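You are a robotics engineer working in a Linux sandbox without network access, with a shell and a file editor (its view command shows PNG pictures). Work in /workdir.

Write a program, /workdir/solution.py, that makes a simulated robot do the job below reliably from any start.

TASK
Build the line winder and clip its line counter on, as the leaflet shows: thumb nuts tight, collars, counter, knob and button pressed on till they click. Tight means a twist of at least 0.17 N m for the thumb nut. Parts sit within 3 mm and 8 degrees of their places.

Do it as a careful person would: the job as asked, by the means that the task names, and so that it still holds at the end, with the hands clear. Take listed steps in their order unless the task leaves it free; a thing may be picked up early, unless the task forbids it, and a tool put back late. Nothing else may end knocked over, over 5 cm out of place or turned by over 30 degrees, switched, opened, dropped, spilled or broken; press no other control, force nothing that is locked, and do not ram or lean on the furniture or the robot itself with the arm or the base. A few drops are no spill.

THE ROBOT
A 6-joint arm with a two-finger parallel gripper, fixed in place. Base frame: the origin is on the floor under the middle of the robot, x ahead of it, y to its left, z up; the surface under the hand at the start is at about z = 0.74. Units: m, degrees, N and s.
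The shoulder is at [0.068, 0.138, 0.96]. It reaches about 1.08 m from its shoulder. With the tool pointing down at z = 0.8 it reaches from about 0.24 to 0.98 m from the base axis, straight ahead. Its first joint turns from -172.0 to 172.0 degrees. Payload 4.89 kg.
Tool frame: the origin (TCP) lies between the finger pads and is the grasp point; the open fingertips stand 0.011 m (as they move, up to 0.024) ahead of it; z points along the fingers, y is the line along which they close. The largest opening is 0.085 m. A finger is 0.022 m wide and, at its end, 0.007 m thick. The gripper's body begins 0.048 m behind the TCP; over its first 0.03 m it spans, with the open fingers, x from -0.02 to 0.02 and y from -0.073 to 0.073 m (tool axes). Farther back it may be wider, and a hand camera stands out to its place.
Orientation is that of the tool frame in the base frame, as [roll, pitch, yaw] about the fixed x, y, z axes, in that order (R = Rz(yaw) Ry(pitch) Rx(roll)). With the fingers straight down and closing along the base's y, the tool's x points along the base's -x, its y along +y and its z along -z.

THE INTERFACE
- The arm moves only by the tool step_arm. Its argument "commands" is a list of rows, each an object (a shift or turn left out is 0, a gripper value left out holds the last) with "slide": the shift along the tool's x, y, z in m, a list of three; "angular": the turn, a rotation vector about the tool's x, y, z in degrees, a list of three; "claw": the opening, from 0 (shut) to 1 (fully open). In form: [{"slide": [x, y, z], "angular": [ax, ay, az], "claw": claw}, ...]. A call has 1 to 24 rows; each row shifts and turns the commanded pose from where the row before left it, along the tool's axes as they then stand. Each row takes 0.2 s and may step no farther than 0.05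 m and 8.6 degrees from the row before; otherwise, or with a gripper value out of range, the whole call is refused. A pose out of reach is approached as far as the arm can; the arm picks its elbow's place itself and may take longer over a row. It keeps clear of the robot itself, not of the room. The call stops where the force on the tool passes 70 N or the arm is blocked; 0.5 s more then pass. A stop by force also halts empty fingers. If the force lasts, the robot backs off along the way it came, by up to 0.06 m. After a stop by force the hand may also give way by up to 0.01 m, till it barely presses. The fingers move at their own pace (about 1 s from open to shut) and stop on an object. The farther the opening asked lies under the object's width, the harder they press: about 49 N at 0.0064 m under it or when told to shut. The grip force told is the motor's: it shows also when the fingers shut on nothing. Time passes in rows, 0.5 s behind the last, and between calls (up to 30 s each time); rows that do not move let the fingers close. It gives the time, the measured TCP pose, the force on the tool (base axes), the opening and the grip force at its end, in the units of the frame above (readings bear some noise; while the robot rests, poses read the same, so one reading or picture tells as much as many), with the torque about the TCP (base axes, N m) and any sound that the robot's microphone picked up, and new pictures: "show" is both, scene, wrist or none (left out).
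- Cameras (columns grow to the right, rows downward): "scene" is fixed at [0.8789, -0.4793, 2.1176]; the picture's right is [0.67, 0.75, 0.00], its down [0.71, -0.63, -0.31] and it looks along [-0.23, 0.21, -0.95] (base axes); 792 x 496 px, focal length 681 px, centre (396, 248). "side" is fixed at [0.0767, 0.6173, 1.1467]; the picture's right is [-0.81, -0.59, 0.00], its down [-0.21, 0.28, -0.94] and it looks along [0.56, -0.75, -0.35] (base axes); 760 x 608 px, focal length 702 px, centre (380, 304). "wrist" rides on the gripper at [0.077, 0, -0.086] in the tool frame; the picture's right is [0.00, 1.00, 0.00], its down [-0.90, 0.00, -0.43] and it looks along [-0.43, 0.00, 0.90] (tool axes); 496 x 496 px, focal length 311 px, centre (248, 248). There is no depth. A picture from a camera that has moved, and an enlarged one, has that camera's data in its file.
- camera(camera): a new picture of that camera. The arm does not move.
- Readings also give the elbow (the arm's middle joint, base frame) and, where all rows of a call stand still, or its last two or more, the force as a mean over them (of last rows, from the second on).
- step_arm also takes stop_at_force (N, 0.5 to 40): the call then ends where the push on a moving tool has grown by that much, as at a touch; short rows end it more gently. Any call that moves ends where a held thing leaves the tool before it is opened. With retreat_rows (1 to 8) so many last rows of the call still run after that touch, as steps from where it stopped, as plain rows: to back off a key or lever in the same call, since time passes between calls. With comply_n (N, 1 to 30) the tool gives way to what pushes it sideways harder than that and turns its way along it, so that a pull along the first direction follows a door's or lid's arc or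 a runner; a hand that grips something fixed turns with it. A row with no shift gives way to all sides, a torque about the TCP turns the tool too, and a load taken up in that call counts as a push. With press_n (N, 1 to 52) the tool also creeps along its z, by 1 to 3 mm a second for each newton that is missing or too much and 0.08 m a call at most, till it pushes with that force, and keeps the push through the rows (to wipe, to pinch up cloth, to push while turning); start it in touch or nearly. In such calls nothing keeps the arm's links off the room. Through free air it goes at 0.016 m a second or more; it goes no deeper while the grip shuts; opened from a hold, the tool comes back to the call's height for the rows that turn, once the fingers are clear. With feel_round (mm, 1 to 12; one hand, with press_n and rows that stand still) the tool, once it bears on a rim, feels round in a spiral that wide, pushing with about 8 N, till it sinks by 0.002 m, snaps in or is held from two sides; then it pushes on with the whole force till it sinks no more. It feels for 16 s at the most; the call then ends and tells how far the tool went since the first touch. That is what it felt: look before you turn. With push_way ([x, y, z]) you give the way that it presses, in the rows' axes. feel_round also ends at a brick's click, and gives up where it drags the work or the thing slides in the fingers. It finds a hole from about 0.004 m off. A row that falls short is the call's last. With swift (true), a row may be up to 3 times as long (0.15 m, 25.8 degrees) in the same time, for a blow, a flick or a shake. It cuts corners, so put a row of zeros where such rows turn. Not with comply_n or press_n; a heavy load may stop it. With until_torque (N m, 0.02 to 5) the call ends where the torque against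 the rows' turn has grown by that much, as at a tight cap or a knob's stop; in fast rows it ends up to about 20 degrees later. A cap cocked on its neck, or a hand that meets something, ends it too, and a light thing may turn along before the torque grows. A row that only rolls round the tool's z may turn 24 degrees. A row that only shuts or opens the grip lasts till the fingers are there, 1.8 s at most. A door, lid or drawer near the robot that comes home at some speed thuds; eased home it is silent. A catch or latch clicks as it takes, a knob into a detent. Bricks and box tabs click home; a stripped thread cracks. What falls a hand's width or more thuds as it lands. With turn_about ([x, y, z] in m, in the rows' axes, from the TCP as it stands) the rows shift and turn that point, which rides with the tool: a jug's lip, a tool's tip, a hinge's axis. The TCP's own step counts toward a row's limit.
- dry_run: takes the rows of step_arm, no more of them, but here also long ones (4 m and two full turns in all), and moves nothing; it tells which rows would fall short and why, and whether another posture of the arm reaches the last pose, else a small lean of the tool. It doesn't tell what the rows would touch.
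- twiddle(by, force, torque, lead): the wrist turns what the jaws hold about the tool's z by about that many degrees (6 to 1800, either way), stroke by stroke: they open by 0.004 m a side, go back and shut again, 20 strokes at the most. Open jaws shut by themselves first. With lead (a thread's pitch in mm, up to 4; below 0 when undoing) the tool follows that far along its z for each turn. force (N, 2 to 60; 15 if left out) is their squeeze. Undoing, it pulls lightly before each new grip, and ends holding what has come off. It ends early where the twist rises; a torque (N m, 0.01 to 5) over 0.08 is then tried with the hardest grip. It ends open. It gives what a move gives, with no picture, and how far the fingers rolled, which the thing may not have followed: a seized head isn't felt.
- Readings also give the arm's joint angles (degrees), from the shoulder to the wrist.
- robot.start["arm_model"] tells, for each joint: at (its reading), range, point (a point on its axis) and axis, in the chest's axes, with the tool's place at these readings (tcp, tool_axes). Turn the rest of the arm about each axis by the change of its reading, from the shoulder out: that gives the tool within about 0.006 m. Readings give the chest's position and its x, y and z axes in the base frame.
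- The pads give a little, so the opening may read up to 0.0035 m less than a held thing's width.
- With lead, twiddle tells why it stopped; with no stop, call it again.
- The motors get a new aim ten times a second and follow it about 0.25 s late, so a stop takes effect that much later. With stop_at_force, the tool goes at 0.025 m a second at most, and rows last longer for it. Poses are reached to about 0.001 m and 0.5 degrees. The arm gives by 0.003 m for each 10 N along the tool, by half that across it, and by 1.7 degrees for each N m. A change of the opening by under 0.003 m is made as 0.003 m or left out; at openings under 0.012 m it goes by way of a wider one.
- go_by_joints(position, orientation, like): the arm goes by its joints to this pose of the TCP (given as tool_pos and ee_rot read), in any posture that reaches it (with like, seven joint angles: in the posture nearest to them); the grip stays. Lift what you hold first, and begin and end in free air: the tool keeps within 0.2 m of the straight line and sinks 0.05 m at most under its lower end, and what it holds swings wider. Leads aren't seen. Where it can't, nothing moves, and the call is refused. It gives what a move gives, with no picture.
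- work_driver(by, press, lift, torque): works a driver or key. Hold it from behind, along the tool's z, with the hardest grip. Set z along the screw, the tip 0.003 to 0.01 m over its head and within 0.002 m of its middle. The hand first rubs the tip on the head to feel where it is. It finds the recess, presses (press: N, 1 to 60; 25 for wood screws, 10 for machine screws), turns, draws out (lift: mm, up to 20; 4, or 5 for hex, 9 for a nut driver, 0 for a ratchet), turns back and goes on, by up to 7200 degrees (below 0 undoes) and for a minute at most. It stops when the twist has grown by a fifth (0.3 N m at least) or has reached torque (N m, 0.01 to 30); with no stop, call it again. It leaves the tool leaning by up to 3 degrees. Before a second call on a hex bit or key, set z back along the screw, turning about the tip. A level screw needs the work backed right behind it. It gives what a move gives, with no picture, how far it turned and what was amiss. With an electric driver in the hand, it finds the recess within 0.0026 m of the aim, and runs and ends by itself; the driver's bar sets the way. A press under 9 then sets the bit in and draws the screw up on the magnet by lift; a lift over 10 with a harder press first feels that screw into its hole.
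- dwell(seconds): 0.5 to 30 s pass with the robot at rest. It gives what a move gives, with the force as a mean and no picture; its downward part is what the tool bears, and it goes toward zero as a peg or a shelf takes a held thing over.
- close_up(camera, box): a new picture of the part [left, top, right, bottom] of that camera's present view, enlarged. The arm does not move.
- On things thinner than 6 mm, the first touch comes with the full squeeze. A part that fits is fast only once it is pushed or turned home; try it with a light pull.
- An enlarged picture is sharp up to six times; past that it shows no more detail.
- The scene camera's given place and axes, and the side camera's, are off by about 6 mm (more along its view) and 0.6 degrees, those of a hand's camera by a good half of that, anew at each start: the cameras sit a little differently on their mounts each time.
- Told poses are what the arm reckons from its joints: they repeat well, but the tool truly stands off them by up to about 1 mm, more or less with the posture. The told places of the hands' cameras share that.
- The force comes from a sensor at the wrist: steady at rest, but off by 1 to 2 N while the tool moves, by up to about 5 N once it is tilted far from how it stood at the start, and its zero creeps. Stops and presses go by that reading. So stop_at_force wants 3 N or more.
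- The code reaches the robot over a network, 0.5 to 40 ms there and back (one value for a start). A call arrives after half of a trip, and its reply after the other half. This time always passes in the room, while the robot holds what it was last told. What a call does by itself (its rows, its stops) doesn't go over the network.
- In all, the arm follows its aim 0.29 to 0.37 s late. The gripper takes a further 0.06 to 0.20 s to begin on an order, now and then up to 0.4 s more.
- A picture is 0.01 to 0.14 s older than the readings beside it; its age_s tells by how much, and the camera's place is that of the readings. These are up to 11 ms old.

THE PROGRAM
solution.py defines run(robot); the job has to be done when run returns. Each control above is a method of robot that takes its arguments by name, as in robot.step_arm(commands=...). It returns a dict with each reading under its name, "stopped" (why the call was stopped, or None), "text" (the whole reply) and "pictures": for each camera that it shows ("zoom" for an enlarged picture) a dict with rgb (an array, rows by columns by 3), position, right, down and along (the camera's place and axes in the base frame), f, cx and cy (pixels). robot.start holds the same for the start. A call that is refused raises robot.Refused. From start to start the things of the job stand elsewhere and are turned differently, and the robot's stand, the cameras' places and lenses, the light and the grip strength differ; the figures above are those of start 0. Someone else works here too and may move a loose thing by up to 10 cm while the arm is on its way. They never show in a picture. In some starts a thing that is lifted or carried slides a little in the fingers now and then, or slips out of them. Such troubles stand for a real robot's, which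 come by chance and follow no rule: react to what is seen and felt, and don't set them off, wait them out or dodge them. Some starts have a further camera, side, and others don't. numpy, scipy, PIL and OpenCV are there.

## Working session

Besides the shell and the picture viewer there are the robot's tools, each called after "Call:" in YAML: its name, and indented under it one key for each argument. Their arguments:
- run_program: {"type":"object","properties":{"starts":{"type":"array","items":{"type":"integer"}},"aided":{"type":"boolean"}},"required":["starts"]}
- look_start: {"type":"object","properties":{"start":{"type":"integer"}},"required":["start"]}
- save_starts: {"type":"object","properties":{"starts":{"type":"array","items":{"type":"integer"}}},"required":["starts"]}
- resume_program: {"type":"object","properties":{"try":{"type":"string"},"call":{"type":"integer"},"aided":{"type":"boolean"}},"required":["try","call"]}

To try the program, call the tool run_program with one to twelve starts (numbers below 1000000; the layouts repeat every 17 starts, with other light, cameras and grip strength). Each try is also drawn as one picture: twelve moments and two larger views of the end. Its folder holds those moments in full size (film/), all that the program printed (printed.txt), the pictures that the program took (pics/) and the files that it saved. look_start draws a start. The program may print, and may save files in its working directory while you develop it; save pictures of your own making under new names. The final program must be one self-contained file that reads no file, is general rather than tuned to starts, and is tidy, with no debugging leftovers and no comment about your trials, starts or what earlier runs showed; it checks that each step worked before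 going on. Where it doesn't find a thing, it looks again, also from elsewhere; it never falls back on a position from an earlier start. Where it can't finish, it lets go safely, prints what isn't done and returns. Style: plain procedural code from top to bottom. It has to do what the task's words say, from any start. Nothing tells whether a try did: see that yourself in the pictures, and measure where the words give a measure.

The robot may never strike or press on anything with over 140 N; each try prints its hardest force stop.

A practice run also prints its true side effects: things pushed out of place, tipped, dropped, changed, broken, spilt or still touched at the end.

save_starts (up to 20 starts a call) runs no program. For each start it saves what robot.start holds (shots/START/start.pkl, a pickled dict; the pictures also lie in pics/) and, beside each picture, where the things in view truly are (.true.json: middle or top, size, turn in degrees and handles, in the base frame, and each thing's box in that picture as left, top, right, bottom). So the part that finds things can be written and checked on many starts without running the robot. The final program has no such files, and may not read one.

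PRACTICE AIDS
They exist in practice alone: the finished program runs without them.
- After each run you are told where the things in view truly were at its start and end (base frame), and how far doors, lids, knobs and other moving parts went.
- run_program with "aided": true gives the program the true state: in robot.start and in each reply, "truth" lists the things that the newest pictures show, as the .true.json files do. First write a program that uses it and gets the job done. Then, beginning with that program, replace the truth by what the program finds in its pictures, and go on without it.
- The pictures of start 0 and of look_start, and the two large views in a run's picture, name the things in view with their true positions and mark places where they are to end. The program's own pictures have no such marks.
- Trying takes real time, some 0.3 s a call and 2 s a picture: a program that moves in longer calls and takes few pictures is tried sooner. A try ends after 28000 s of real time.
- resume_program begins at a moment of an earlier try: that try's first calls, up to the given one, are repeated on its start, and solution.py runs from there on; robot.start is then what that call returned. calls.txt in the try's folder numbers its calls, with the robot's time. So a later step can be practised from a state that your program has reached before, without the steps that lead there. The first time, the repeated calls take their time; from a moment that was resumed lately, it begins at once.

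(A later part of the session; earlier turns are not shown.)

```bash
cd /workdir && ls && wc -l src/*.py dev/*.py dev/*.sh && cat src/a_geometry.py src/b_parts.py
```

```text
dev
m0.png
m1.png
m2.png
pics
runs
shots
solution.py
src
start0
   194 src/a_geometry.py
    58 src/b_parts.py
   236 src/c_arm.py
   187 src/d_vision.py
   119 src/e_base.py
   263 src/f_survey.py
   147 src/g_grip.py
   376 src/h_mount.py
   101 dev/fit0.py
    75 dev/hooks.py
    33 dev/lay.py
    58 dev/lib.py
    14 dev/mont.py
     9 dev/o1.py
    20 dev/o10.py
    11 dev/o11.py
    10 dev/o12.py
    12 dev/o2.py
    32 dev/o3.py
    19 dev/o4.py
    11 dev/o5.py
     7 dev/o6.py
    19 dev/o7.py
    17 dev/o8.py
    21 dev/o9.py
     7 dev/ov.py
    12 dev/pick.py
     7 dev/short.py
  1655 dev/sol.py
    42 dev/t1.py
    19 dev/t2.py
    23 dev/t3.py
     7 dev/t4.py
    20 dev/t5.py
    10 dev/x1.py
    13 dev/x2.py
    17 dev/x3.py
    13 dev/x4.py
     7 dev/x5.py
     5 dev/x6.py
    16 dev/x7.py
     6 dev/build.sh
     5 dev/res.sh
  3933 total
"""Build the line winder as its leaflet shows.

Lengths are in mm and angles in degrees; poses are 4x4 matrices in the robot's base frame. Every part is a
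small model of boxes and rods. The models are fitted to the edges in the hand camera's pictures, and they
serve to check each grip and each way of the hand for clearance.
"""
import functools
import itertools

import cv2
import numpy as np
from scipy.spatial import ConvexHull
from scipy.spatial.transform import Rotation

X, Y, Z = np.eye(3)
SOLID, MARK, BULK = "solid", "mark", "bulk"  # body with edges, edges alone (holes, labels), body alone


class Stuck(Exception):
    """A step cannot be finished."""


class Lost(Exception):
    """The held part has left the fingers."""


# ---------------------------------------------------------------- geometry

def shift(x=0.0, y=0.0, z=0.0):
    pose = np.eye(4)
    pose[:3, 3] = x, y, z
    return pose


def turn(axis, angle=1.0):
    pose = np.eye(4)
    pose[:3, :3] = cv2.Rodrigues(np.radians(angle) * np.asarray(axis, float))[0]
    return pose


def frame(origin, x_axis, z_axis):
    pose = shift(*origin)
    pose[:3, :3] = np.array([x_axis, np.cross(z_axis, x_axis), z_axis]).T
    return pose


def inv(pose):
    return np.linalg.inv(pose)


def carry(pose, points):
    return np.asarray(points, float) @ pose[:3, :3].T + pose[:3, 3]


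def moved(pose, step):
    return shift(*step) @ pose


def norm(vector):
    return float(np.linalg.norm(vector))


def unit(vector):
    return np.asarray(vector, float) / max(norm(vector), 1e-9)


def rotation_of(pose):
    return Rotation.from_matrix(pose[:3, :3]).as_rotvec(degrees=True)


def angle_between(a, b):
    return float(np.degrees(np.arccos(np.clip(unit(a) @ unit(b), -1, 1))))


def apart(a, b):
    """Distance and angle between two poses."""
    return norm(a[:3, 3] - b[:3, 3]), norm(rotation_of(inv(a) @ b))


def nudged(pose, twist, pivot):
    """The pose shifted by twist[:3] and turned by twist[3:] about a pivot, all in the pivot frame's axes."""
    return pivot @ shift(*twist[:3]) @ turn(twist[3:]) @ inv(pivot) @ pose


def box(centre, size, role=SOLID):
    return None, np.array(centre, float), np.array(size, float) / 2, role


def rod(centre, diameter, length, axis=2, role=SOLID):
    half = np.full(3, diameter / 2)
    half[axis] = length / 2
    return axis, np.array(centre, float), half, role


def placed(shape, offset):
    return [(axis, centre + offset, half, role) for axis, centre, half, role in shape]


def bounds(shape):
    return (np.min([centre - half for _, centre, half, _ in shape], axis=0),
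            np.max([centre + half for _, centre, half, _ in shape], axis=0))


def spread(half, spacing):
    count = max(1, int(2 * half / spacing))
    return ((np.arange(count) + 0.5) / count * 2 - 1) * half


def outline(shape, eye, spacing):
    """Points along the edges and the contours of a shape as seen from eye, and their directions."""
    points, directions, axes = [], [], np.eye(3)
    for axis, centre, half, role in shape:
        if role == BULK:
            continue
        lines = []
        if axis is None:
            for a in range(3):
                i, j = (a + 1) % 3, (a + 2) % 3
                lines += [(a, s * half[i] * axes[i] + t * half[j] * axes[j]) for s in (-1, 1) for t in (-1, 1)]
        else:
            i, j = (axis + 1) % 3, (axis + 2) % 3
            around = spread(np.pi, min(spacing / half[i], 0.5))[:, None]
            for end in (-1, 1):
                points.append(centre + half[i] * (np.cos(around) * axes[i] + np.sin(around) * axes[j])
                              + end * half[axis] * axes[axis])
                directions.append(np.cos(around) * axes[j] - np.sin(around) * axes[i])
            sight = eye - centre
            facing = np.arctan2(sight[j], sight[i])
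            grazing = np.arccos(min(1.0, half[i] / max(np.hypot(sight[i], sight[j]), 1e-6)))
            lines += [(axis, half[i] * (np.cos(a) * axes[i] + np.sin(a) * axes[j]))
                      for a in (facing - grazing, facing + grazing)]
        for a, offset in lines:
            if 2 * half[a] > spacing:
                along = spread(half[a], spacing)[:, None]
                points.append(centre + offset + along * axes[a])
                directions.append(np.ones_like(along) * axes[a])
    return np.vstack(points), np.vstack(directions)


def skin(shape, spacing):
    """Points all over the surface of a shape."""
    points = []
    for axis, centre, half, role in shape:
        if role == MARK:
            continue
        ticks = [np.linspace(-1, 1, int(np.ceil(2 * h / spacing)) + 1) for h in half]
        cube = np.stack(np.meshgrid(*ticks), -1).reshape(-1, 3)
        cube = cube[np.abs(cube).max(1) > 0.999]
        if axis is not None:
            ring = [(axis + 1) % 3, (axis + 2) % 3]
            cube[:, ring] *= (np.abs(cube[:, ring]).max(1) / (np.linalg.norm(cube[:, ring], axis=1) + 1e-9))[:, None]
        points.append(centre + cube * half)
    return np.vstack(points)


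def distance_to(shape, points):
    """Signed distance of each point from a shape."""
    nearest = np.full(len(points), np.inf)
    for axis, centre, half, role in shape:
        if role == MARK:
            continue
        offset = np.abs(points - centre)
        if axis is None:
            out = offset - half
        else:
            i, j = (axis + 1) % 3, (axis + 2) % 3
            out = np.stack([np.hypot(offset[:, i], offset[:, j]) - half[i], offset[:, axis] - half[axis]], 1)
        nearest = np.minimum(nearest, np.linalg.norm(np.maximum(out, 0), axis=1) + np.minimum(out.max(1), 0))
    return nearest


def hidden(bodies, points, eye, swell=-0.3):
    """Which of the points one of the (pose, shape) bodies hides from eye."""
    covered = np.zeros(len(points), bool)
    for pose, shape in bodies:
        back = inv(pose)
        start = carry(back, points)
        way = carry(back, eye) - start
        way[np.abs(way) < 1e-9] = 1e-9
        for axis, centre, half, role in shape:
            if role == MARK:
                continue
            origin, half = start - centre, half + swell
            first, second = (-half - origin) / way, (half - origin) / way
            enter, leave = np.minimum(first, second).max(1), np.maximum(first, second).min(1)
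            if axis is not None:
                ring = [(axis + 1) % 3, (axis + 2) % 3]
                a, b = (way[:, ring] ** 2).sum(1), (origin[:, ring] * way[:, ring]).sum(1)
                root = np.sqrt(np.maximum(b * b - a * ((origin[:, ring] ** 2).sum(1) - half[ring[0]] ** 2), 0))
                enter, leave = np.maximum(enter, (-b - root) / a), np.minimum(leave, (root - b) / a)
            covered |= (leave > np.maximum(enter, 0)) & (enter < 1)
    return covered


# ---------------------------------------------------------------- the parts
# The base's frame lies on the bench under the middle of its plate: x to the back, y to the motor's side.
# Upright parts have their origin under their foot, round ones in the middle, with their bore along y.

def ring(diameter, length):
    return [rod((0, 0, 0), diameter, length, 1), rod((0, 0, 0), 8.7, length, 1, MARK)]


def spool(diameter, core, flange):
    return ([rod((0, side * (53.8 - flange) / 2, 0), diameter, flange, 1) for side in (-1, 1)]
            + [rod((0, 0, 0), core, 53.8 - 2 * flange, 1), rod((0, 0, 0), 8.7, 53.8, 1, MARK)])


def pin(x, y, diameter, foot, top, role=SOLID):
    return rod((x, y, (foot + top) / 2), diameter, top - foot, 2, role)


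SHAPES = {
    "base": [box((0, 0, 5), (193.6, 297.6, 10)), box((37.9, 105.1, 40.8), (97.5, 79.4, 61.6)),
             box((-5.7, 105.1, 71.6), (10.3, 76.2, 0.1), MARK), rod((-53.2, 105.1, 47.6), 7.9, 84.6, 0),
             pin(-36.4, 22.2, 6.1, 10, 29.1), pin(75.6, 22.2, 6.1, 10, 29.1),
             pin(-72.4, -27, 6.1, 10, 34.9), pin(-72.4, -133, 6.1, 10, 34.9),
             pin(13.4, 124.1, 6.1, 71.6, 80.2), pin(13.4, 84.1, 6.1, 71.6, 77.3),
             pin(59.4, 92.1, 5, 71.6, 79.4), pin(59.4, 118.1, 5, 71.6, 79.4),
             box((-78.4, 48.2, 18.7), (22.6, 16.7, 17.4)), box((-78.4, 48.2, 18.7), (14.6, 8.6, 17.4), MARK)],
    "axle upright": [box((0, 0, 3.9), (143.6, 35.6, 7.8)), box((0, 0, 32.9), (31.7, 11.4, 50.2)),
                     rod((0, 0, 57.9), 31.7, 11.4, 1), rod((0, -62.1, 57.9), 7.8, 112.8, 1),
                     pin(-56, 0, 6.8, 0, 7.8, MARK), pin(56, 0, 6.8, 0, 7.8, MARK)],
    "thumb nut": [pin(0, 0, 23.3, 5, 14.5), pin(0, 0, 13, 0, 5), pin(0, 0, 6.5, 0, 14.5, MARK)],
    "brake hub": ring(43.7, 11.5),
    "felt washer": ring(35.4, 7.9),
    "braid spool": spool(89.2, 74, 4.9),
    "brass spacer": ring(19.7, 17.5),
    "axle collar": ring(26.8, 13.8),
    "drive disc": ring(45.5, 9.8),
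    "take-up spool": spool(55.2, 21.9, 3.9),
    "shaft collar": ring(22.8, 13.9),
    "counter rail": [box((0, 0, 6.8), (21.7, 131.7, 13.6)), pin(0, -53, 6.8, 0, 13.6, MARK),
                     pin(0, 53, 6.8, 0, 13.6, MARK), pin(0, -14, 5, 13.6, 22.4), pin(0, 14, 5, 13.6, 22.4)],
    "counter shoe": [box((0, 0, 5.85), (25.7, 41.7, 11.7)), box((0, 0, 16.5), (9.6, 15.6, 9.6)),
                     pin(0, -14, 5.9, 0, 11.7, MARK), pin(0, 14, 5.9, 0, 11.7, MARK),
                     rod((-17.6, 0, 5.8), 4.6, 9.4, 0), rod((-25, 0, 5.8), 10.5, 5.5, 0)],
    "line counter": [box((0, 0, 5.5), (22.4, 28.4, 11)), box((0, 0, 16.1), (22.2, 28.3, 10.2)),
                     rod((5, 0, 33), 35.6, 36, 0), rod((-14, 0, 33), 33.4, 1.6, 0), rod((-22.1, 0, 33), 33.4, 1.6, 0),
                     rod((-18, 0, 33), 23, 8, 0, BULK), rod((0.2, 0, 33), 5, 48.4, 0, BULK),
                     box((-5.9, 0, 52.9), (8, 8, 6)), box((10.2, 0, 50.2), (23.6, 9, 3)), box((0, 0, 5), (10.8, 16.6, 10), MARK)],
    "tool block": [box((0, 0, 6.85), (23.7, 37.7, 13.7)), pin(0, 0, 11.8, 13.6, 13.7, MARK),
                   pin(0, -13, 5.8, 0, 13.7, MARK), pin(0, 13, 5.8, 0, 13.7, MARK)],
    "line guide": [box((0, 0, 23.9), (13.8, 7.9, 47.8)), rod((0, 0, 55.5), 18.5, 2.4, 1)],
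    "speed knob": [pin(0, 0, 21.2, 0, 13.4), pin(0, 0, 19.5, 13.4, 16.4)],
    "jog button": [pin(0, 0, 16.3, 0, 9), pin(0, 0, 16, 9, 12.1)],
    "axle rack": [box((0, 0, 2.9), (137.6, 185, 5.8)), box((0, 0, 7), (112, 160, 4), BULK)],
    "shaft rack": [box((0, 0, 2.9), (95.6, 169.6, 5.8)), box((71, -5, 2.9), (46.5, 40, 5.8)),
                   box((81, -5, 13), (23, 17, 14))],
    "leaflet": [box((0, 0, 152.5), (1, 420, 305))],
}
```

```bash
cd /workdir && cat src/c_arm.py
```

```text
# ---------------------------------------------------------------- the arm and the hand

OPEN = 85.0
CAMERA = frame((77, 0, -86), Y, (-0.4306, 0, 0.9025))  # the hand camera in the tool's frame
state = {}   # the robot, its last reply, the commanded pose, what the hand holds, the calibration
things = {}  # name -> pose of all that has been found


def kind_of(name):
    return name.rstrip(" 0123456789")


def shape_of(name):
    return SHAPES[kind_of(name)]


def bodies(but=()):
    return [(pose, shape_of(name)) for name, pose in things.items() if name not in but]


def tip_length(opening):
    """How far the fingertips stand ahead of the TCP: the fingers swing forward as they close."""
    return float(np.sqrt(57.5 ** 2 - (opening / 2 - 5.7) ** 2) - 33)


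def hand_bodies(opening):
    """The fingers with their links, the gripper's body and the camera, in the tool's frame."""
    tip, half = tip_length(opening), opening / 2
    swing = np.radians(46) * (1 - opening / OPEN)
    knuckle = (30.6 + 31.5 * np.cos(swing) + 3.8 * np.sin(swing), -83.5 + 31.5 * np.sin(swing) - 3.8 * np.cos(swing))
    links = [((13.2, -77.5), (half + 7.5, tip - 44.5), 39), ((half + 7.5, tip - 44.5), (half + 25.5, tip - 51), 28),
             ((half + 25.5, tip - 51), knuckle, 28)]
    fingers, rest = [], []
    for side in (-1, 1):
        fingers.append((np.eye(4), [box((0, side * (half + 3.6), tip - 19), (22, 7.2, 38)),
                                    box((0, side * (half + 10), tip - 21), (16, 6, 34))]))
        for (y0, z0), (y1, z1), width in links:
            a, b = np.array([0, side * y0, z0]), np.array([0, side * y1, z1])
            rest.append((frame((a + b) / 2, X, unit(b - a)), [box((0, 0, 0), (width, 12, norm(b - a) + 10))]))
    rest.append((np.eye(4), [box((0, 0, -76), (40, 84, 42)), rod((0, 0, -155), 78, 120),
                             box((-48, 0, -103), (22, 28, 40))]))
    rest.append((CAMERA, [box((0, 0, -16), (30, 30, 30))]))
    return fingers + rest


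def hand_points(opening):
    key = round(opening)
    if key not in state["hands"]:
        state["hands"][key] = np.vstack([carry(pose, skin(shape, 4.5 if n < 2 else 11))
                                         for n, (pose, shape) in enumerate(hand_bodies(key))])
    return state["hands"][key]


def measure_arm(start):
    """The arm's dimensions, from the points and axes of its joints."""
    model = start["arm_model"]
    point, across = np.array(model["point"]) * 1000, np.array(model["axis"][1])
    flat = point - np.outer((point - point[0]) @ across, across)
    state["arm"] = dict(root=np.array(start["chest position"]) * 1000 + point[0],
                        side=(point[6] - point[0]) @ across, upper=norm(flat[3] - flat[1]),
                        fore=norm(flat[4] - flat[3]), wrist=norm(flat[6, :2] - flat[4, :2]),
                        hand=(flat[4, 2] - model["tcp"][2] * 1000))


def posture(pose):
    """How the arm, elbow up, stands for a tool pose: the elbow's bend, the wrist's roll, points along its links."""
    arm, z = state["arm"], pose[:3, 2]
    wrist = pose[:3, 3] - arm["hand"] * z - arm["root"]
    heading = np.arctan2(wrist[1], wrist[0]) - np.arcsin(min(1.0, arm["side"] / max(norm(wrist[:2]), 1.0)))
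    out = np.array([np.cos(heading), np.sin(heading), 0])
    across = np.array([-out[1], out[0], 0])
    link = unit(np.cross(z, across))
    joint = wrist - arm["wrist"] * link - arm["side"] * across
    span = norm(joint)
    bend = np.arccos(np.clip((span ** 2 - arm["upper"] ** 2 - arm["fore"] ** 2) / (2 * arm["upper"] * arm["fore"]), -1, 1))
    rise = np.arctan2(joint[2], joint @ out) + np.arctan2(arm["fore"] * np.sin(bend), arm["upper"] + arm["fore"] * np.cos(bend))
    elbow = arm["upper"] * (np.cos(rise) * out + np.sin(rise) * Z)
    chain = [wrist + 50 * z, wrist, wrist - 50 * link, wrist - arm["wrist"] * link, joint + 60 * across, joint]
    chain += [joint + (elbow - joint) * part for part in (0.2, 0.4, 0.6)]
    roll = np.degrees(np.arctan2(np.cross(-link, pose[:3, 0]) @ z, -link @ pose[:3, 0]))
    return np.degrees(bend), roll, np.array(chain) + arm["root"]


def reachable(pose, spare=0.0):
    bend, roll, _ = posture(pose)
    return 10 + spare <= bend <= 157 - spare / 4 and abs(roll) <= 166 - spare and pose[2, 2] < -0.4


def rolled(position, pointing, roll):
    """The tool pose at a position, pointing a given way, with the wrist at a given roll."""
    pose = frame(position, unit(np.cross(Y, pointing)), unit(pointing))
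    return pose @ turn(Z, roll - posture(pose)[1])


def outward(position):
    return unit((np.asarray(position) - state["arm"]["root"]) * (1, 1, 0))


def clearance(points, but=(), far=40.0):
    """The least distance of the points from the bench and from the things on it."""
    least = min(far, points[:, 2].min() - state["bench"])
    for pose, shape in bodies(but):
        local = carry(inv(pose), points)
        low, high = bounds(shape)
        near = local[((local > low - far) & (local < high + far)).all(1)]
        if len(near):
            least = min(least, distance_to(shape, near).min())
    return least


def room(pose, opening, but=(), load=None):
    """The clearance of the hand, the arm's links and a load (points in the tool's frame) at a tool pose."""
    points = hand_points(opening) if load is None else np.vstack([hand_points(opening), load])
    return min(clearance(carry(pose, points), but), clearance(posture(pose)[2], but, 105) - 65)


def drive(rows, **options):
    """Run rows on the arm, and listen for a click. Tells why the call was stopped, if it was."""
    reply = state["reply"] = state["robot"].step_arm(commands=rows, **options)
    state["clicked"] = state["clicked"] or any(sound in reply["text"] for sound in ("snap", "click"))
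    if state["held"] and ("left the tool" in str(reply["stopped"]) or opening() < state["width"] - 4):
        state["aim"] = tool()
        raise Lost
    return reply["stopped"]


def tool():
    reply = state["reply"]
    pose = shift(*np.array(reply["tool_pos"]) * 1000)
    pose[:3, :3] = Rotation.from_euler("xyz", reply["ee_rot"], degrees=True).as_matrix()
    return pose


def opening():
    return state["reply"]["grip_width"] * 1000


def force():
    return np.array(state["reply"]["force"])


def follow(poses, stride=45.0, **options):
    """Lead the commanded pose through the given ones. Tells whether the arm got through without a stop."""
    rows, start = [], state["aim"]
    for pose in poses:
        step = inv(state["aim"]) @ pose
        swing = rotation_of(step)
        count = int(max(1, np.ceil(norm(step[:3, 3]) / stride), np.ceil(norm(swing) / 8.3)))
        rows += [{"slide": (turn(swing, -n / count)[:3, :3] @ step[:3, 3] / count / 1000).tolist(),
                  "angular": (swing / count).tolist()} for n in range(count)]
        state["aim"] = pose
    for first in range(0, len(rows), 24):
        if drive(rows[first:first + 24], **options):
            line = unit(poses[-1][:3, 3] - start[:3, 3])
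            straight = len(poses) == 1 and apart(start, poses[0])[1] < 0.01
            state["aim"] = moved(start, line * ((tool() - start)[:3, 3] @ line)) if straight else tool()
            return False
    return True


def settle(goal):
    """Go to a pose in free air. The arm lands within half of its smallest step; any more is corrected."""
    for _ in range(3):
        if max(apart(state["aim"], goal)) > 0.01 and not follow([goal], stride=20):
            raise Stuck("the arm was stopped: " + str(state["reply"]["stopped"]))
        off = inv(tool()) @ goal
        if np.abs(off[:3, 3]).max() < 0.65 and np.abs(rotation_of(off)).max() < 0.35:
            return
        state["aim"] = tool() @ shift(*np.clip(off[:3, 3], -0.3, 0.3)) @ turn(np.clip(rotation_of(off), -0.15, 0.15))


def set_fingers(width):
    drive([{"claw": float(np.clip(width / OPEN, 0, 1))}])


def blend(start, end):
    """Poses on an arc about the arm's first joint, with the wrist rolling within its range."""
    root = state["arm"]["root"]
    ends = []
    for pose in (start, end):
        x, y, z = pose[:3, 3] - root
        heading = np.degrees(np.arctan2(y, x))
        ends.append(np.r_[heading, np.hypot(x, y), z, posture(pose)[1], turn(Z, -heading)[:3, :3] @ pose[:3, 2]])
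    change = np.abs(ends[1] - ends[0])
    count = int(max(1, np.ceil(max(apart(start, end)[0] / 35, (change[0] + change[3]) / 7.5, norm(change[4:]) * 9))))
    poses = []
    for part in np.arange(1, count) / count:
        heading, radius, z, roll, *pointing = ends[0] + part * (ends[1] - ends[0])
        swing = turn(Z, heading)
        poses.append(rolled(root + carry(swing, (radius, 0, z)), carry(swing, pointing), roll))
    return poses + [end]


def raised(pose, height, inward):
    """The pose lifted to a height over the bench and drawn in, or pushed out, until the arm reaches it."""
    position = np.r_[pose[:2, 3], max(pose[2, 3], state["bench"] + height)]
    roll = np.clip(posture(pose)[1], -165, 165)
    if norm((position - state["arm"]["root"])[:2]) > 450:
        position = position - inward * outward(position)
    for _ in range(40):
        lifted = rolled(position, pose[:3, 2], roll)
        bend = posture(lifted)[0]
        if 20 <= bend <= 152:
            break
        position = position + outward(position) * (10 if bend > 90 else -10)
    return lifted


def route(start, end, width):
    """The first of a few ever higher ways between two tool poses that keeps clear; else the roomiest."""
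    but, load = (), None
    if state["held"]:
        but, load = (state["held"],), carry(state["grip"], skin(shape_of(state["held"]), 9))
    wanted = min(25, room(start, width, but, load) - 3, room(end, width, but, load) - 3)
    ways = [[start, end]] if apart(start, end)[0] < 120 else []
    ways += [[start, raised(start, height, inward), raised(end, height, inward), end]
             for height, inward in ((90, 0), (130, 0), (170, 0), (230, 0), (230, 90), (320, 0), (320, 150))]
    best = -np.inf, None
    for stops in ways:
        poses = [pose for a, b in zip(stops, stops[1:]) if max(apart(a, b)) > 0.01 for pose in blend(a, b)] or [end]
        least = min(room(pose, width, but, load) if reachable(pose, -3) else -100 for pose in poses)
        if least >= wanted:
            return poses
        best = max(best, (least, poses), key=lambda way: way[0])
    if best[0] < min(3, wanted):
        raise Stuck("no clear way for the hand")
    return best[1]


def travel(end):
    if not follow(route(state["aim"], end, opening())):
        raise Stuck("the arm was stopped on its way: " + str(state["reply"]["stopped"]))
    if apart(tool(), end)[0] > 1.5 or apart(tool(), end)[1] > 0.8:
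        settle(end)
```

```bash
cd /workdir && cat src/d_vision.py src/e_base.py
```

```text
# ---------------------------------------------------------------- seeing

def as_view(picture, on_hand=True):
    """A picture with its camera's pose, prepared for finding edges."""
    told = shift(*np.array(picture["position"]) * 1000)
    told[:3, :3] = Rotation.from_matrix(np.array([picture["right"], picture["down"], picture["along"]]).T).as_matrix()
    rgb = np.asarray(picture["rgb"], np.float32)
    tones = cv2.GaussianBlur(np.log(rgb + 25), (0, 0), 0.9)
    grain = float(np.median(np.linalg.norm(np.gradient(tones, axis=1), axis=2)))
    hand = [(tool() @ pose, shape) for pose, shape in hand_bodies(opening())[:-1]] if on_hand else []
    return dict(told=told, pose=told @ state["lens"] if on_hand else told, f=picture["f"], rgb=rgb, tones=tones,
                centre=np.array([picture["cx"], picture["cy"]]) - 0.5, grain=grain, hand=hand)


def pixels(view, points):
    local = carry(inv(view["pose"]), points)
    return view["centre"] + view["f"] * local[..., :2] / np.maximum(local[..., 2:], 1.0)


def rays(view, spots):
    flat = (np.asarray(spots, float) - view["centre"]) / view["f"]
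    return np.concatenate([flat, np.ones_like(flat[..., :1])], -1) @ view["pose"][:3, :3].T


def on_level(view, spots, height):
    way, eye = rays(view, spots), view["pose"][:3, 3]
    return eye + way * (height - eye[2]) / np.minimum(way[..., 2:], -1e-3)


def photo(points=None):
    """A picture from the hand camera: the whole view, or enlarged to the given points."""
    robot = state["robot"]
    if points is not None:
        spots = pixels(dict(state["wrist"], pose=tool() @ CAMERA), points)
        size = 2 * state["wrist"]["centre"][0] + 1
        low, high = np.clip(spots.min(0), 0, size), np.clip(spots.max(0), 0, size)
        half = int(max((high - low).max() / 2 + 8, size / 12 + 1))
        if half < 0.45 * size:
            u, v = np.clip((low + high) / 2, half, size - half).astype(int).tolist()
            return as_view(robot.close_up(camera="wrist", box=[u - half, v - half, u + half, v + half])["pictures"]["zoom"])
    return as_view(robot.camera(camera="wrist")["pictures"]["wrist"])


def corners(shape, pose, margin=0.0):
    low, high = bounds(shape)
    return carry(pose, list(itertools.product(*zip(low - margin, high + margin))))


def visible_edges(shape, pose, view, blockers, spacing=4.0):
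    """The model's edge points that the view shows: where they are, their pixels, their normals in the picture."""
    eye = view["pose"][:3, 3]
    scale = view["f"] / max(norm(pose[:3, 3] - eye), 60)
    points, directions = outline(shape, carry(inv(pose), eye), max(0.7, spacing / scale))
    points, ahead = carry(pose, points), carry(pose, points + 0.05 * directions)
    spots = pixels(view, points)
    along = pixels(view, ahead) - spots
    length = np.linalg.norm(along, axis=1)
    keep = (spots > 3).all(1) & (spots < np.array(view["rgb"].shape[1::-1]) - 4).all(1) & (length > 0.005 * scale)
    keep[keep] = ~hidden([(pose, shape)] + blockers, points[keep], eye)
    keep[keep] = ~hidden(view["hand"], points[keep], eye, 0.6)
    return points[keep], spots[keep], (along[keep] / length[keep, None])[:, ::-1] * (1, -1)


def edge_strength(view, slope):
    return np.clip((slope - 1.5 * view["grain"]) / (0.035 + view["grain"]), 0, 1)


def edge_matches(shape, pose, view, blockers, reach):
    """For each visible edge point the picture's edges beside it: their offsets in mm and their strengths."""
    points, spots, normals = visible_edges(shape, pose, view, blockers)
    if len(points) < 8:
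        return None
    sight = points - view["pose"][:3, 3]
    pixel_size = (sight @ view["pose"][:3, 2])[:, None] / view["f"]
    steps = np.arange(-1 - (span := int(max(4, reach / np.median(pixel_size)))), span + 2)
    tangents, profile = normals[:, ::-1] * (1, -1), 0
    for aside in (-1.5, 0, 1.5):
        grid = ((spots + aside * tangents)[:, None] + normals[:, None] * steps[:, None]).astype(np.float32)
        profile += cv2.remap(view["tones"], grid[..., 0], grid[..., 1], cv2.INTER_LINEAR,
                             borderMode=cv2.BORDER_REPLICATE) / 3
    slope = np.linalg.norm(np.gradient(profile, axis=1), axis=2)
    before, at, after = slope[:, :-2], slope[:, 1:-1], slope[:, 2:]
    peak = (at > before) & (at >= after)
    offsets = steps[1:-1] + peak * 0.5 * (before - after) / np.minimum(before - 2 * at + after, -1e-6)
    strength = peak * edge_strength(view, at) * np.sqrt(at / (at.max(1, keepdims=True) + 1e-9))
    planes = np.cross(rays(view, spots), rays(view, spots + tangents))
    planes /= np.linalg.norm(planes, axis=1, keepdims=True)
    per_pixel = ((rays(view, spots + normals) - rays(view, spots)) * planes).sum(1, keepdims=True) * view["f"] * pixel_size
    return dict(points=points, planes=planes, offsets=offsets * per_pixel, strength=strength,
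                pixel=float(np.median(pixel_size)))


def leverage(match, pivot):
    """How each edge point moves across its edge for a shift and a turn about the pivot frame."""
    planes = match["planes"] @ pivot[:3, :3]
    return np.hstack([planes, np.radians(np.cross(carry(inv(pivot), match["points"]), planes))])


def solve_edges(matches, levers, so_far, slack, reach):
    """The step that brings the edge points onto picture edges, held back by a prior; and the share that fits."""
    step, prior = np.zeros(len(slack)), np.diag(1 / np.square(slack))
    for width in np.array([0.6, 0.45, 0.35, 0.25, 0.2]) * reach:
        normal, pull, fits = prior.copy(), -prior @ so_far, []
        for match, lever in zip(matches, levers):
            blur = max(width, 0.7 * match["pixel"])
            miss = match["offsets"] - (lever @ step)[:, None]
            likely = match["strength"] * np.exp(-0.5 * (miss / blur) ** 2)
            fits.append((match["strength"] * (np.abs(miss) < max(0.45, 1.1 * match["pixel"]))).max(1))
            likely = likely / (likely.sum(1, keepdims=True) + 0.15) / (6 * blur ** 2)
            normal += (lever * likely.sum(1, keepdims=True)).T @ lever
            pull += lever.T @ (likely * match["offsets"]).sum(1)
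        step = np.linalg.solve(normal, pull)
    return step, float(np.concatenate(fits).mean())


def refine(shape, pose, views, slack, blockers=(), pivot=None, reaches=(3, 1.8, 1.1, 0.8)):
    """Fit a model's pose to the views. slack: how far it may be off along and about the pivot frame's axes."""
    pivot = shift(*pose[:3, 3]) if pivot is None else pivot
    twist, fit = np.zeros(6), 0.0
    for reach in reaches:
        matches = [edge_matches(shape, nudged(pose, twist, pivot), view, list(blockers), reach) for view in views]
        matches = [match for match in matches if match]
        if not matches:
            return pose, 0.0
        levers = [leverage(match, pivot @ shift(*twist[:3])) for match in matches]
        step, fit = solve_edges(matches, levers, twist, np.array(slack, float), reach)
        twist = twist + step
    return nudged(pose, twist, pivot), fit


def edge_maps(view, shrink):
    """The strength of the picture's edges in each of eight directions, at a coarser scale."""
    if shrink not in view.setdefault("maps", {}):
        tones = cv2.resize(view["tones"], None, fx=1 / shrink, fy=1 / shrink, interpolation=cv2.INTER_AREA)
        down, right = np.gradient(tones, axis=(0, 1))
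        maps = []
        for angle in np.arange(8) * np.pi / 8:
            c, s = float(np.cos(angle)), float(np.sin(angle))
            slope = np.linalg.norm(c * right + s * down, axis=2) - np.linalg.norm(c * down - s * right, axis=2)
            maps.append(cv2.GaussianBlur(np.clip(slope / (0.07 + 0.01 * shrink), 0, 1), (0, 0), 0.8))
        view["maps"][shrink] = np.array(maps)
    return view["maps"][shrink]


def search(shape, poses, view, radius, blockers=(), plane=(X, Y), count=3):
    """The best few of the poses, each shifted in a plane by up to radius, by how well their edges show."""
    scale = view["f"] / norm(poses[0][:3, 3] - view["pose"][:3, 3])
    grain = max(radius / 14, norm(np.subtract(*bounds(shape))) / 70, 0.8, 1 / scale)
    shrink = max(1, round(grain * scale * 0.9))
    maps = edge_maps(view, shrink)
    ticks = np.arange(-int(radius / grain), int(radius / grain) + 1) * grain
    shifts = np.array([a * plane[0] + b * plane[1] for a in ticks for b in ticks if np.hypot(a, b) <= radius])
    results = []
    for pose in poses:
        points, _, normals = visible_edges(shape, pose, view, list(blockers), 2.5 * shrink)
        if len(points) < 8:
            continue
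        every = len(points) // 130 + 1
        points, normals = points[::every], normals[::every]
        layer = np.round(np.arctan2(normals[:, 1], normals[:, 0]) * 8 / np.pi).astype(int) % 8
        spots = ((pixels(view, points + shifts[:, None]) + 0.5) / shrink).astype(int)
        u, v = np.clip(spots[..., 0], 0, maps.shape[2] - 1), np.clip(spots[..., 1], 0, maps.shape[1] - 1)
        scores = (maps[layer, v, u] * ((u == spots[..., 0]) & (v == spots[..., 1]))).mean(1)
        results.append((scores.max(), moved(pose, shifts[scores.argmax()])))
    best = []
    for _, pose in sorted(results, key=lambda result: -result[0]):
        if all(apart(pose, other)[0] > 6 or apart(pose, other)[1] > 20 for other in best):
            best.append(pose)
        if len(best) == count:
            break
    return best


def silhouette(view, solids, swell=0.0):
    """The pixels that the (pose, shape) bodies cover."""
    mask = np.zeros(view["rgb"].shape[:2], np.uint8)
    back = inv(view["pose"])
    for pose, shape in solids:
        for axis, centre, half, role in shape:
            if role != MARK:
                points = carry(pose, skin([(axis, centre, half + swell, role)], half.max() / 3))
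                points = points[carry(back, points)[:, 2] > 15]
                if len(points) > 2:
                    cv2.fillConvexPoly(mask, cv2.convexHull(np.round(pixels(view, points)).astype(np.int32)), 1)
    return mask > 0


# ---------------------------------------------------------------- finding the base

def viewpoints(target, distance, rolls=(0, 45, -45, 90, -90, 135, -135, 163, -163), slants=(15,), shares=(1, 0.85, 0.7)):
    """Tool poses that look at a point from a distance, slanting so many degrees from straight above."""
    sight = carry(turn(X, 10), Z)  # the point shows above the picture's middle, clear of the fingers
    for share, slant, roll in itertools.product(shares, slants, rolls):
        pose = rolled(target, -Z, roll) @ turn(Y, 15.5 - slant)
        pose = moved(pose, target - carry(pose @ CAMERA, share * distance * sight))
        if (reachable(pose, 2) and room(pose, opening()) > 20
                and not hidden(bodies(), np.array([target + 30 * Z]), (pose @ CAMERA)[:3, 3]).any()):
            yield pose


def look_at(target, distance, **choices):
    """Take the camera to the first viewpoint that there is. Tells whether there was one."""
    for pose in viewpoints(np.asarray(target, float), distance, **choices):
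        travel(pose)
        return True
    return False


def blue_plates(view):
    """The large blue patches within reach, the most likely first: each one's middle and its long side's heading."""
    rgb = cv2.GaussianBlur(view["rgb"], (0, 0), 1)
    blue = np.log((rgb[..., 2] + 12) / (rgb[..., 0] + 12))
    ticks = np.arange(-1100, 1100, 4.0)
    x, y = np.meshgrid(ticks, ticks)
    spots = pixels(view, np.dstack([x, y, np.full_like(x, state["bench"] + 10)])).astype(np.float32)
    plan = cv2.remap(blue, spots[..., 0], spots[..., 1], cv2.INTER_LINEAR) * (np.hypot(x, y) < 1100)
    mask = cv2.morphologyEx((plan > 0.7).astype(np.uint8), cv2.MORPH_CLOSE, np.ones((5, 5)))
    mask = cv2.morphologyEx(mask, cv2.MORPH_OPEN, cv2.getStructuringElement(cv2.MORPH_ELLIPSE, (17, 17)))
    count, labels = cv2.connectedComponents(mask)
    plates = []
    for label in range(1, count):
        patch = labels == label
        middle, sides, heading = cv2.minAreaRect(np.float32([x[patch], y[patch]]).T)
        likeness = np.median(plan[patch]) - abs(np.log(16 * patch.sum() / 60000))
        plates.append((likeness, np.r_[middle, state["bench"]], heading + 90 * (sides[0] > sides[1])))
    return [plate[1:] for plate in sorted(plates, key=lambda plate: -plate[0])]


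def base_near(place):
    """The base's pose and a picture of it, if it stands near the place."""
    for _ in range(3):
        if not look_at(place, 470, slants=(10, 25, 40)):
            return None
        view = photo()
        plates = [plate for plate in blue_plates(view) if norm(plate[0] - place) < 300]
        if not plates:
            return None
        guesses = [shift(*plates[0][0]) @ turn(Z, plates[0][1] + half + more)
                   for half in (0, 180) for more in range(-12, 13, 2)]
        fits = [refine(SHAPES["base"], guess, [view], (9, 9, 3, 0.2, 0.2, 3), reaches=(9, 6, 4, 3))
                for guess in search(SHAPES["base"], guesses, view, 45, count=4)]
        pose, fit = max(fits, key=lambda found: found[1])
        if fit > 0.5 and norm(pose[:3, 3] - place) < 90:
            return pose, view
        place = plates[0][0]
    return None


def find_base():
    """Try the blue patches that the scene camera shows; else swing the hand camera round the robot."""
    places = [plate[0] for plate in blue_plates(as_view(state["robot"].start["pictures"]["scene"], False))]
    places += [carry(turn(Z, heading), (620, 0, state["bench"])) for heading in (0, 35, -35, 70, -70)]
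    for place in places:
        if found := base_near(place):
            things["base"] = shift(*found[0][:2, 3], state["bench"]) @ turn(Z, rotation_of(found[0])[2])
            measure_cast(found[1])
            return
    raise Stuck("the base was not found")


def feel_bench():
    """Touch the base's plate with the fingertips: that gives the height of everything."""
    set_fingers(20)
    over = rolled(carry(things["base"], (15, -85, 22 + tip_length(20))), -Z, 0)
    travel(over)
    if follow([moved(over, -24 * Z)], stride=4, stop_at_force=4):
        raise Stuck("the base's plate was not felt")
    state["bench"] = things["base"][2, 3] = tool()[2, 3] - tip_length(opening()) - 10
    follow([over])
    set_fingers(OPEN)


def calibrate():
    """Fit the hand camera's true seat and the base's pose together, to views of the base from all sides."""
    views = []
    for x, y, roll, distance, slant in ((-10, 0, 0, 340, 15), (10, 95, 40, 200, 35), (-45, -65, 85, 220, 20),
                                        (0, 90, 160, 200, 20), (-20, -40, 160, 300, 35), (0, 95, -80, 260, 15),
                                        (-40, -60, -160, 240, 20), (-20, 60, -120, 190, 30)):
        target = carry(things["base"], (x, y, 45 if y > 0 else 10))
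        if look_at(target, distance, rolls=(roll,), slants=(slant, 25, 10)):
            views.append(photo(corners([box((0, 0, 0), (140, 140, 20))], shift(*target))))
    twist, slack = np.zeros(12), np.array([10, 10, 0.1, 0.01, 0.01, 2, 4, 4, 4, 0.5, 0.5, 0.5])
    for reach in (24, 18, 14, 10, 8, 6, 4, 3, 2, 1.5, 1.2, 1):
        base, matches, levers = nudged(things["base"], twist[:6], things["base"]), [], []
        for view in views:
            view["pose"] = view["told"] @ shift(*twist[6:9]) @ turn(twist[9:])
            if match := edge_matches(SHAPES["base"], base, view, [], reach):
                matches.append(match)
                levers.append(np.hstack([leverage(match, base), -leverage(match, view["pose"])]))
        step, fit = solve_edges(matches, levers, twist, slack, reach)
        twist += step
    if len(views) < 4 or fit < 0.4:
        raise Stuck("the hand camera could not be calibrated")
    things["base"] = nudged(things["base"], twist[:6], things["base"])
    state["lens"] = shift(*twist[6:9]) @ turn(twist[9:])


def begin(robot):
    things.clear()
    state.update(robot=robot, reply=robot.start, hands={}, bench=740.0, held=None, grip=None, lens=np.eye(4),
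                 clicked=False, mounted=set())
    state["last seen"] = {}
    state.update(aim=tool(), wrist=as_view(robot.start["pictures"]["wrist"]))
    measure_arm(robot.start)
```

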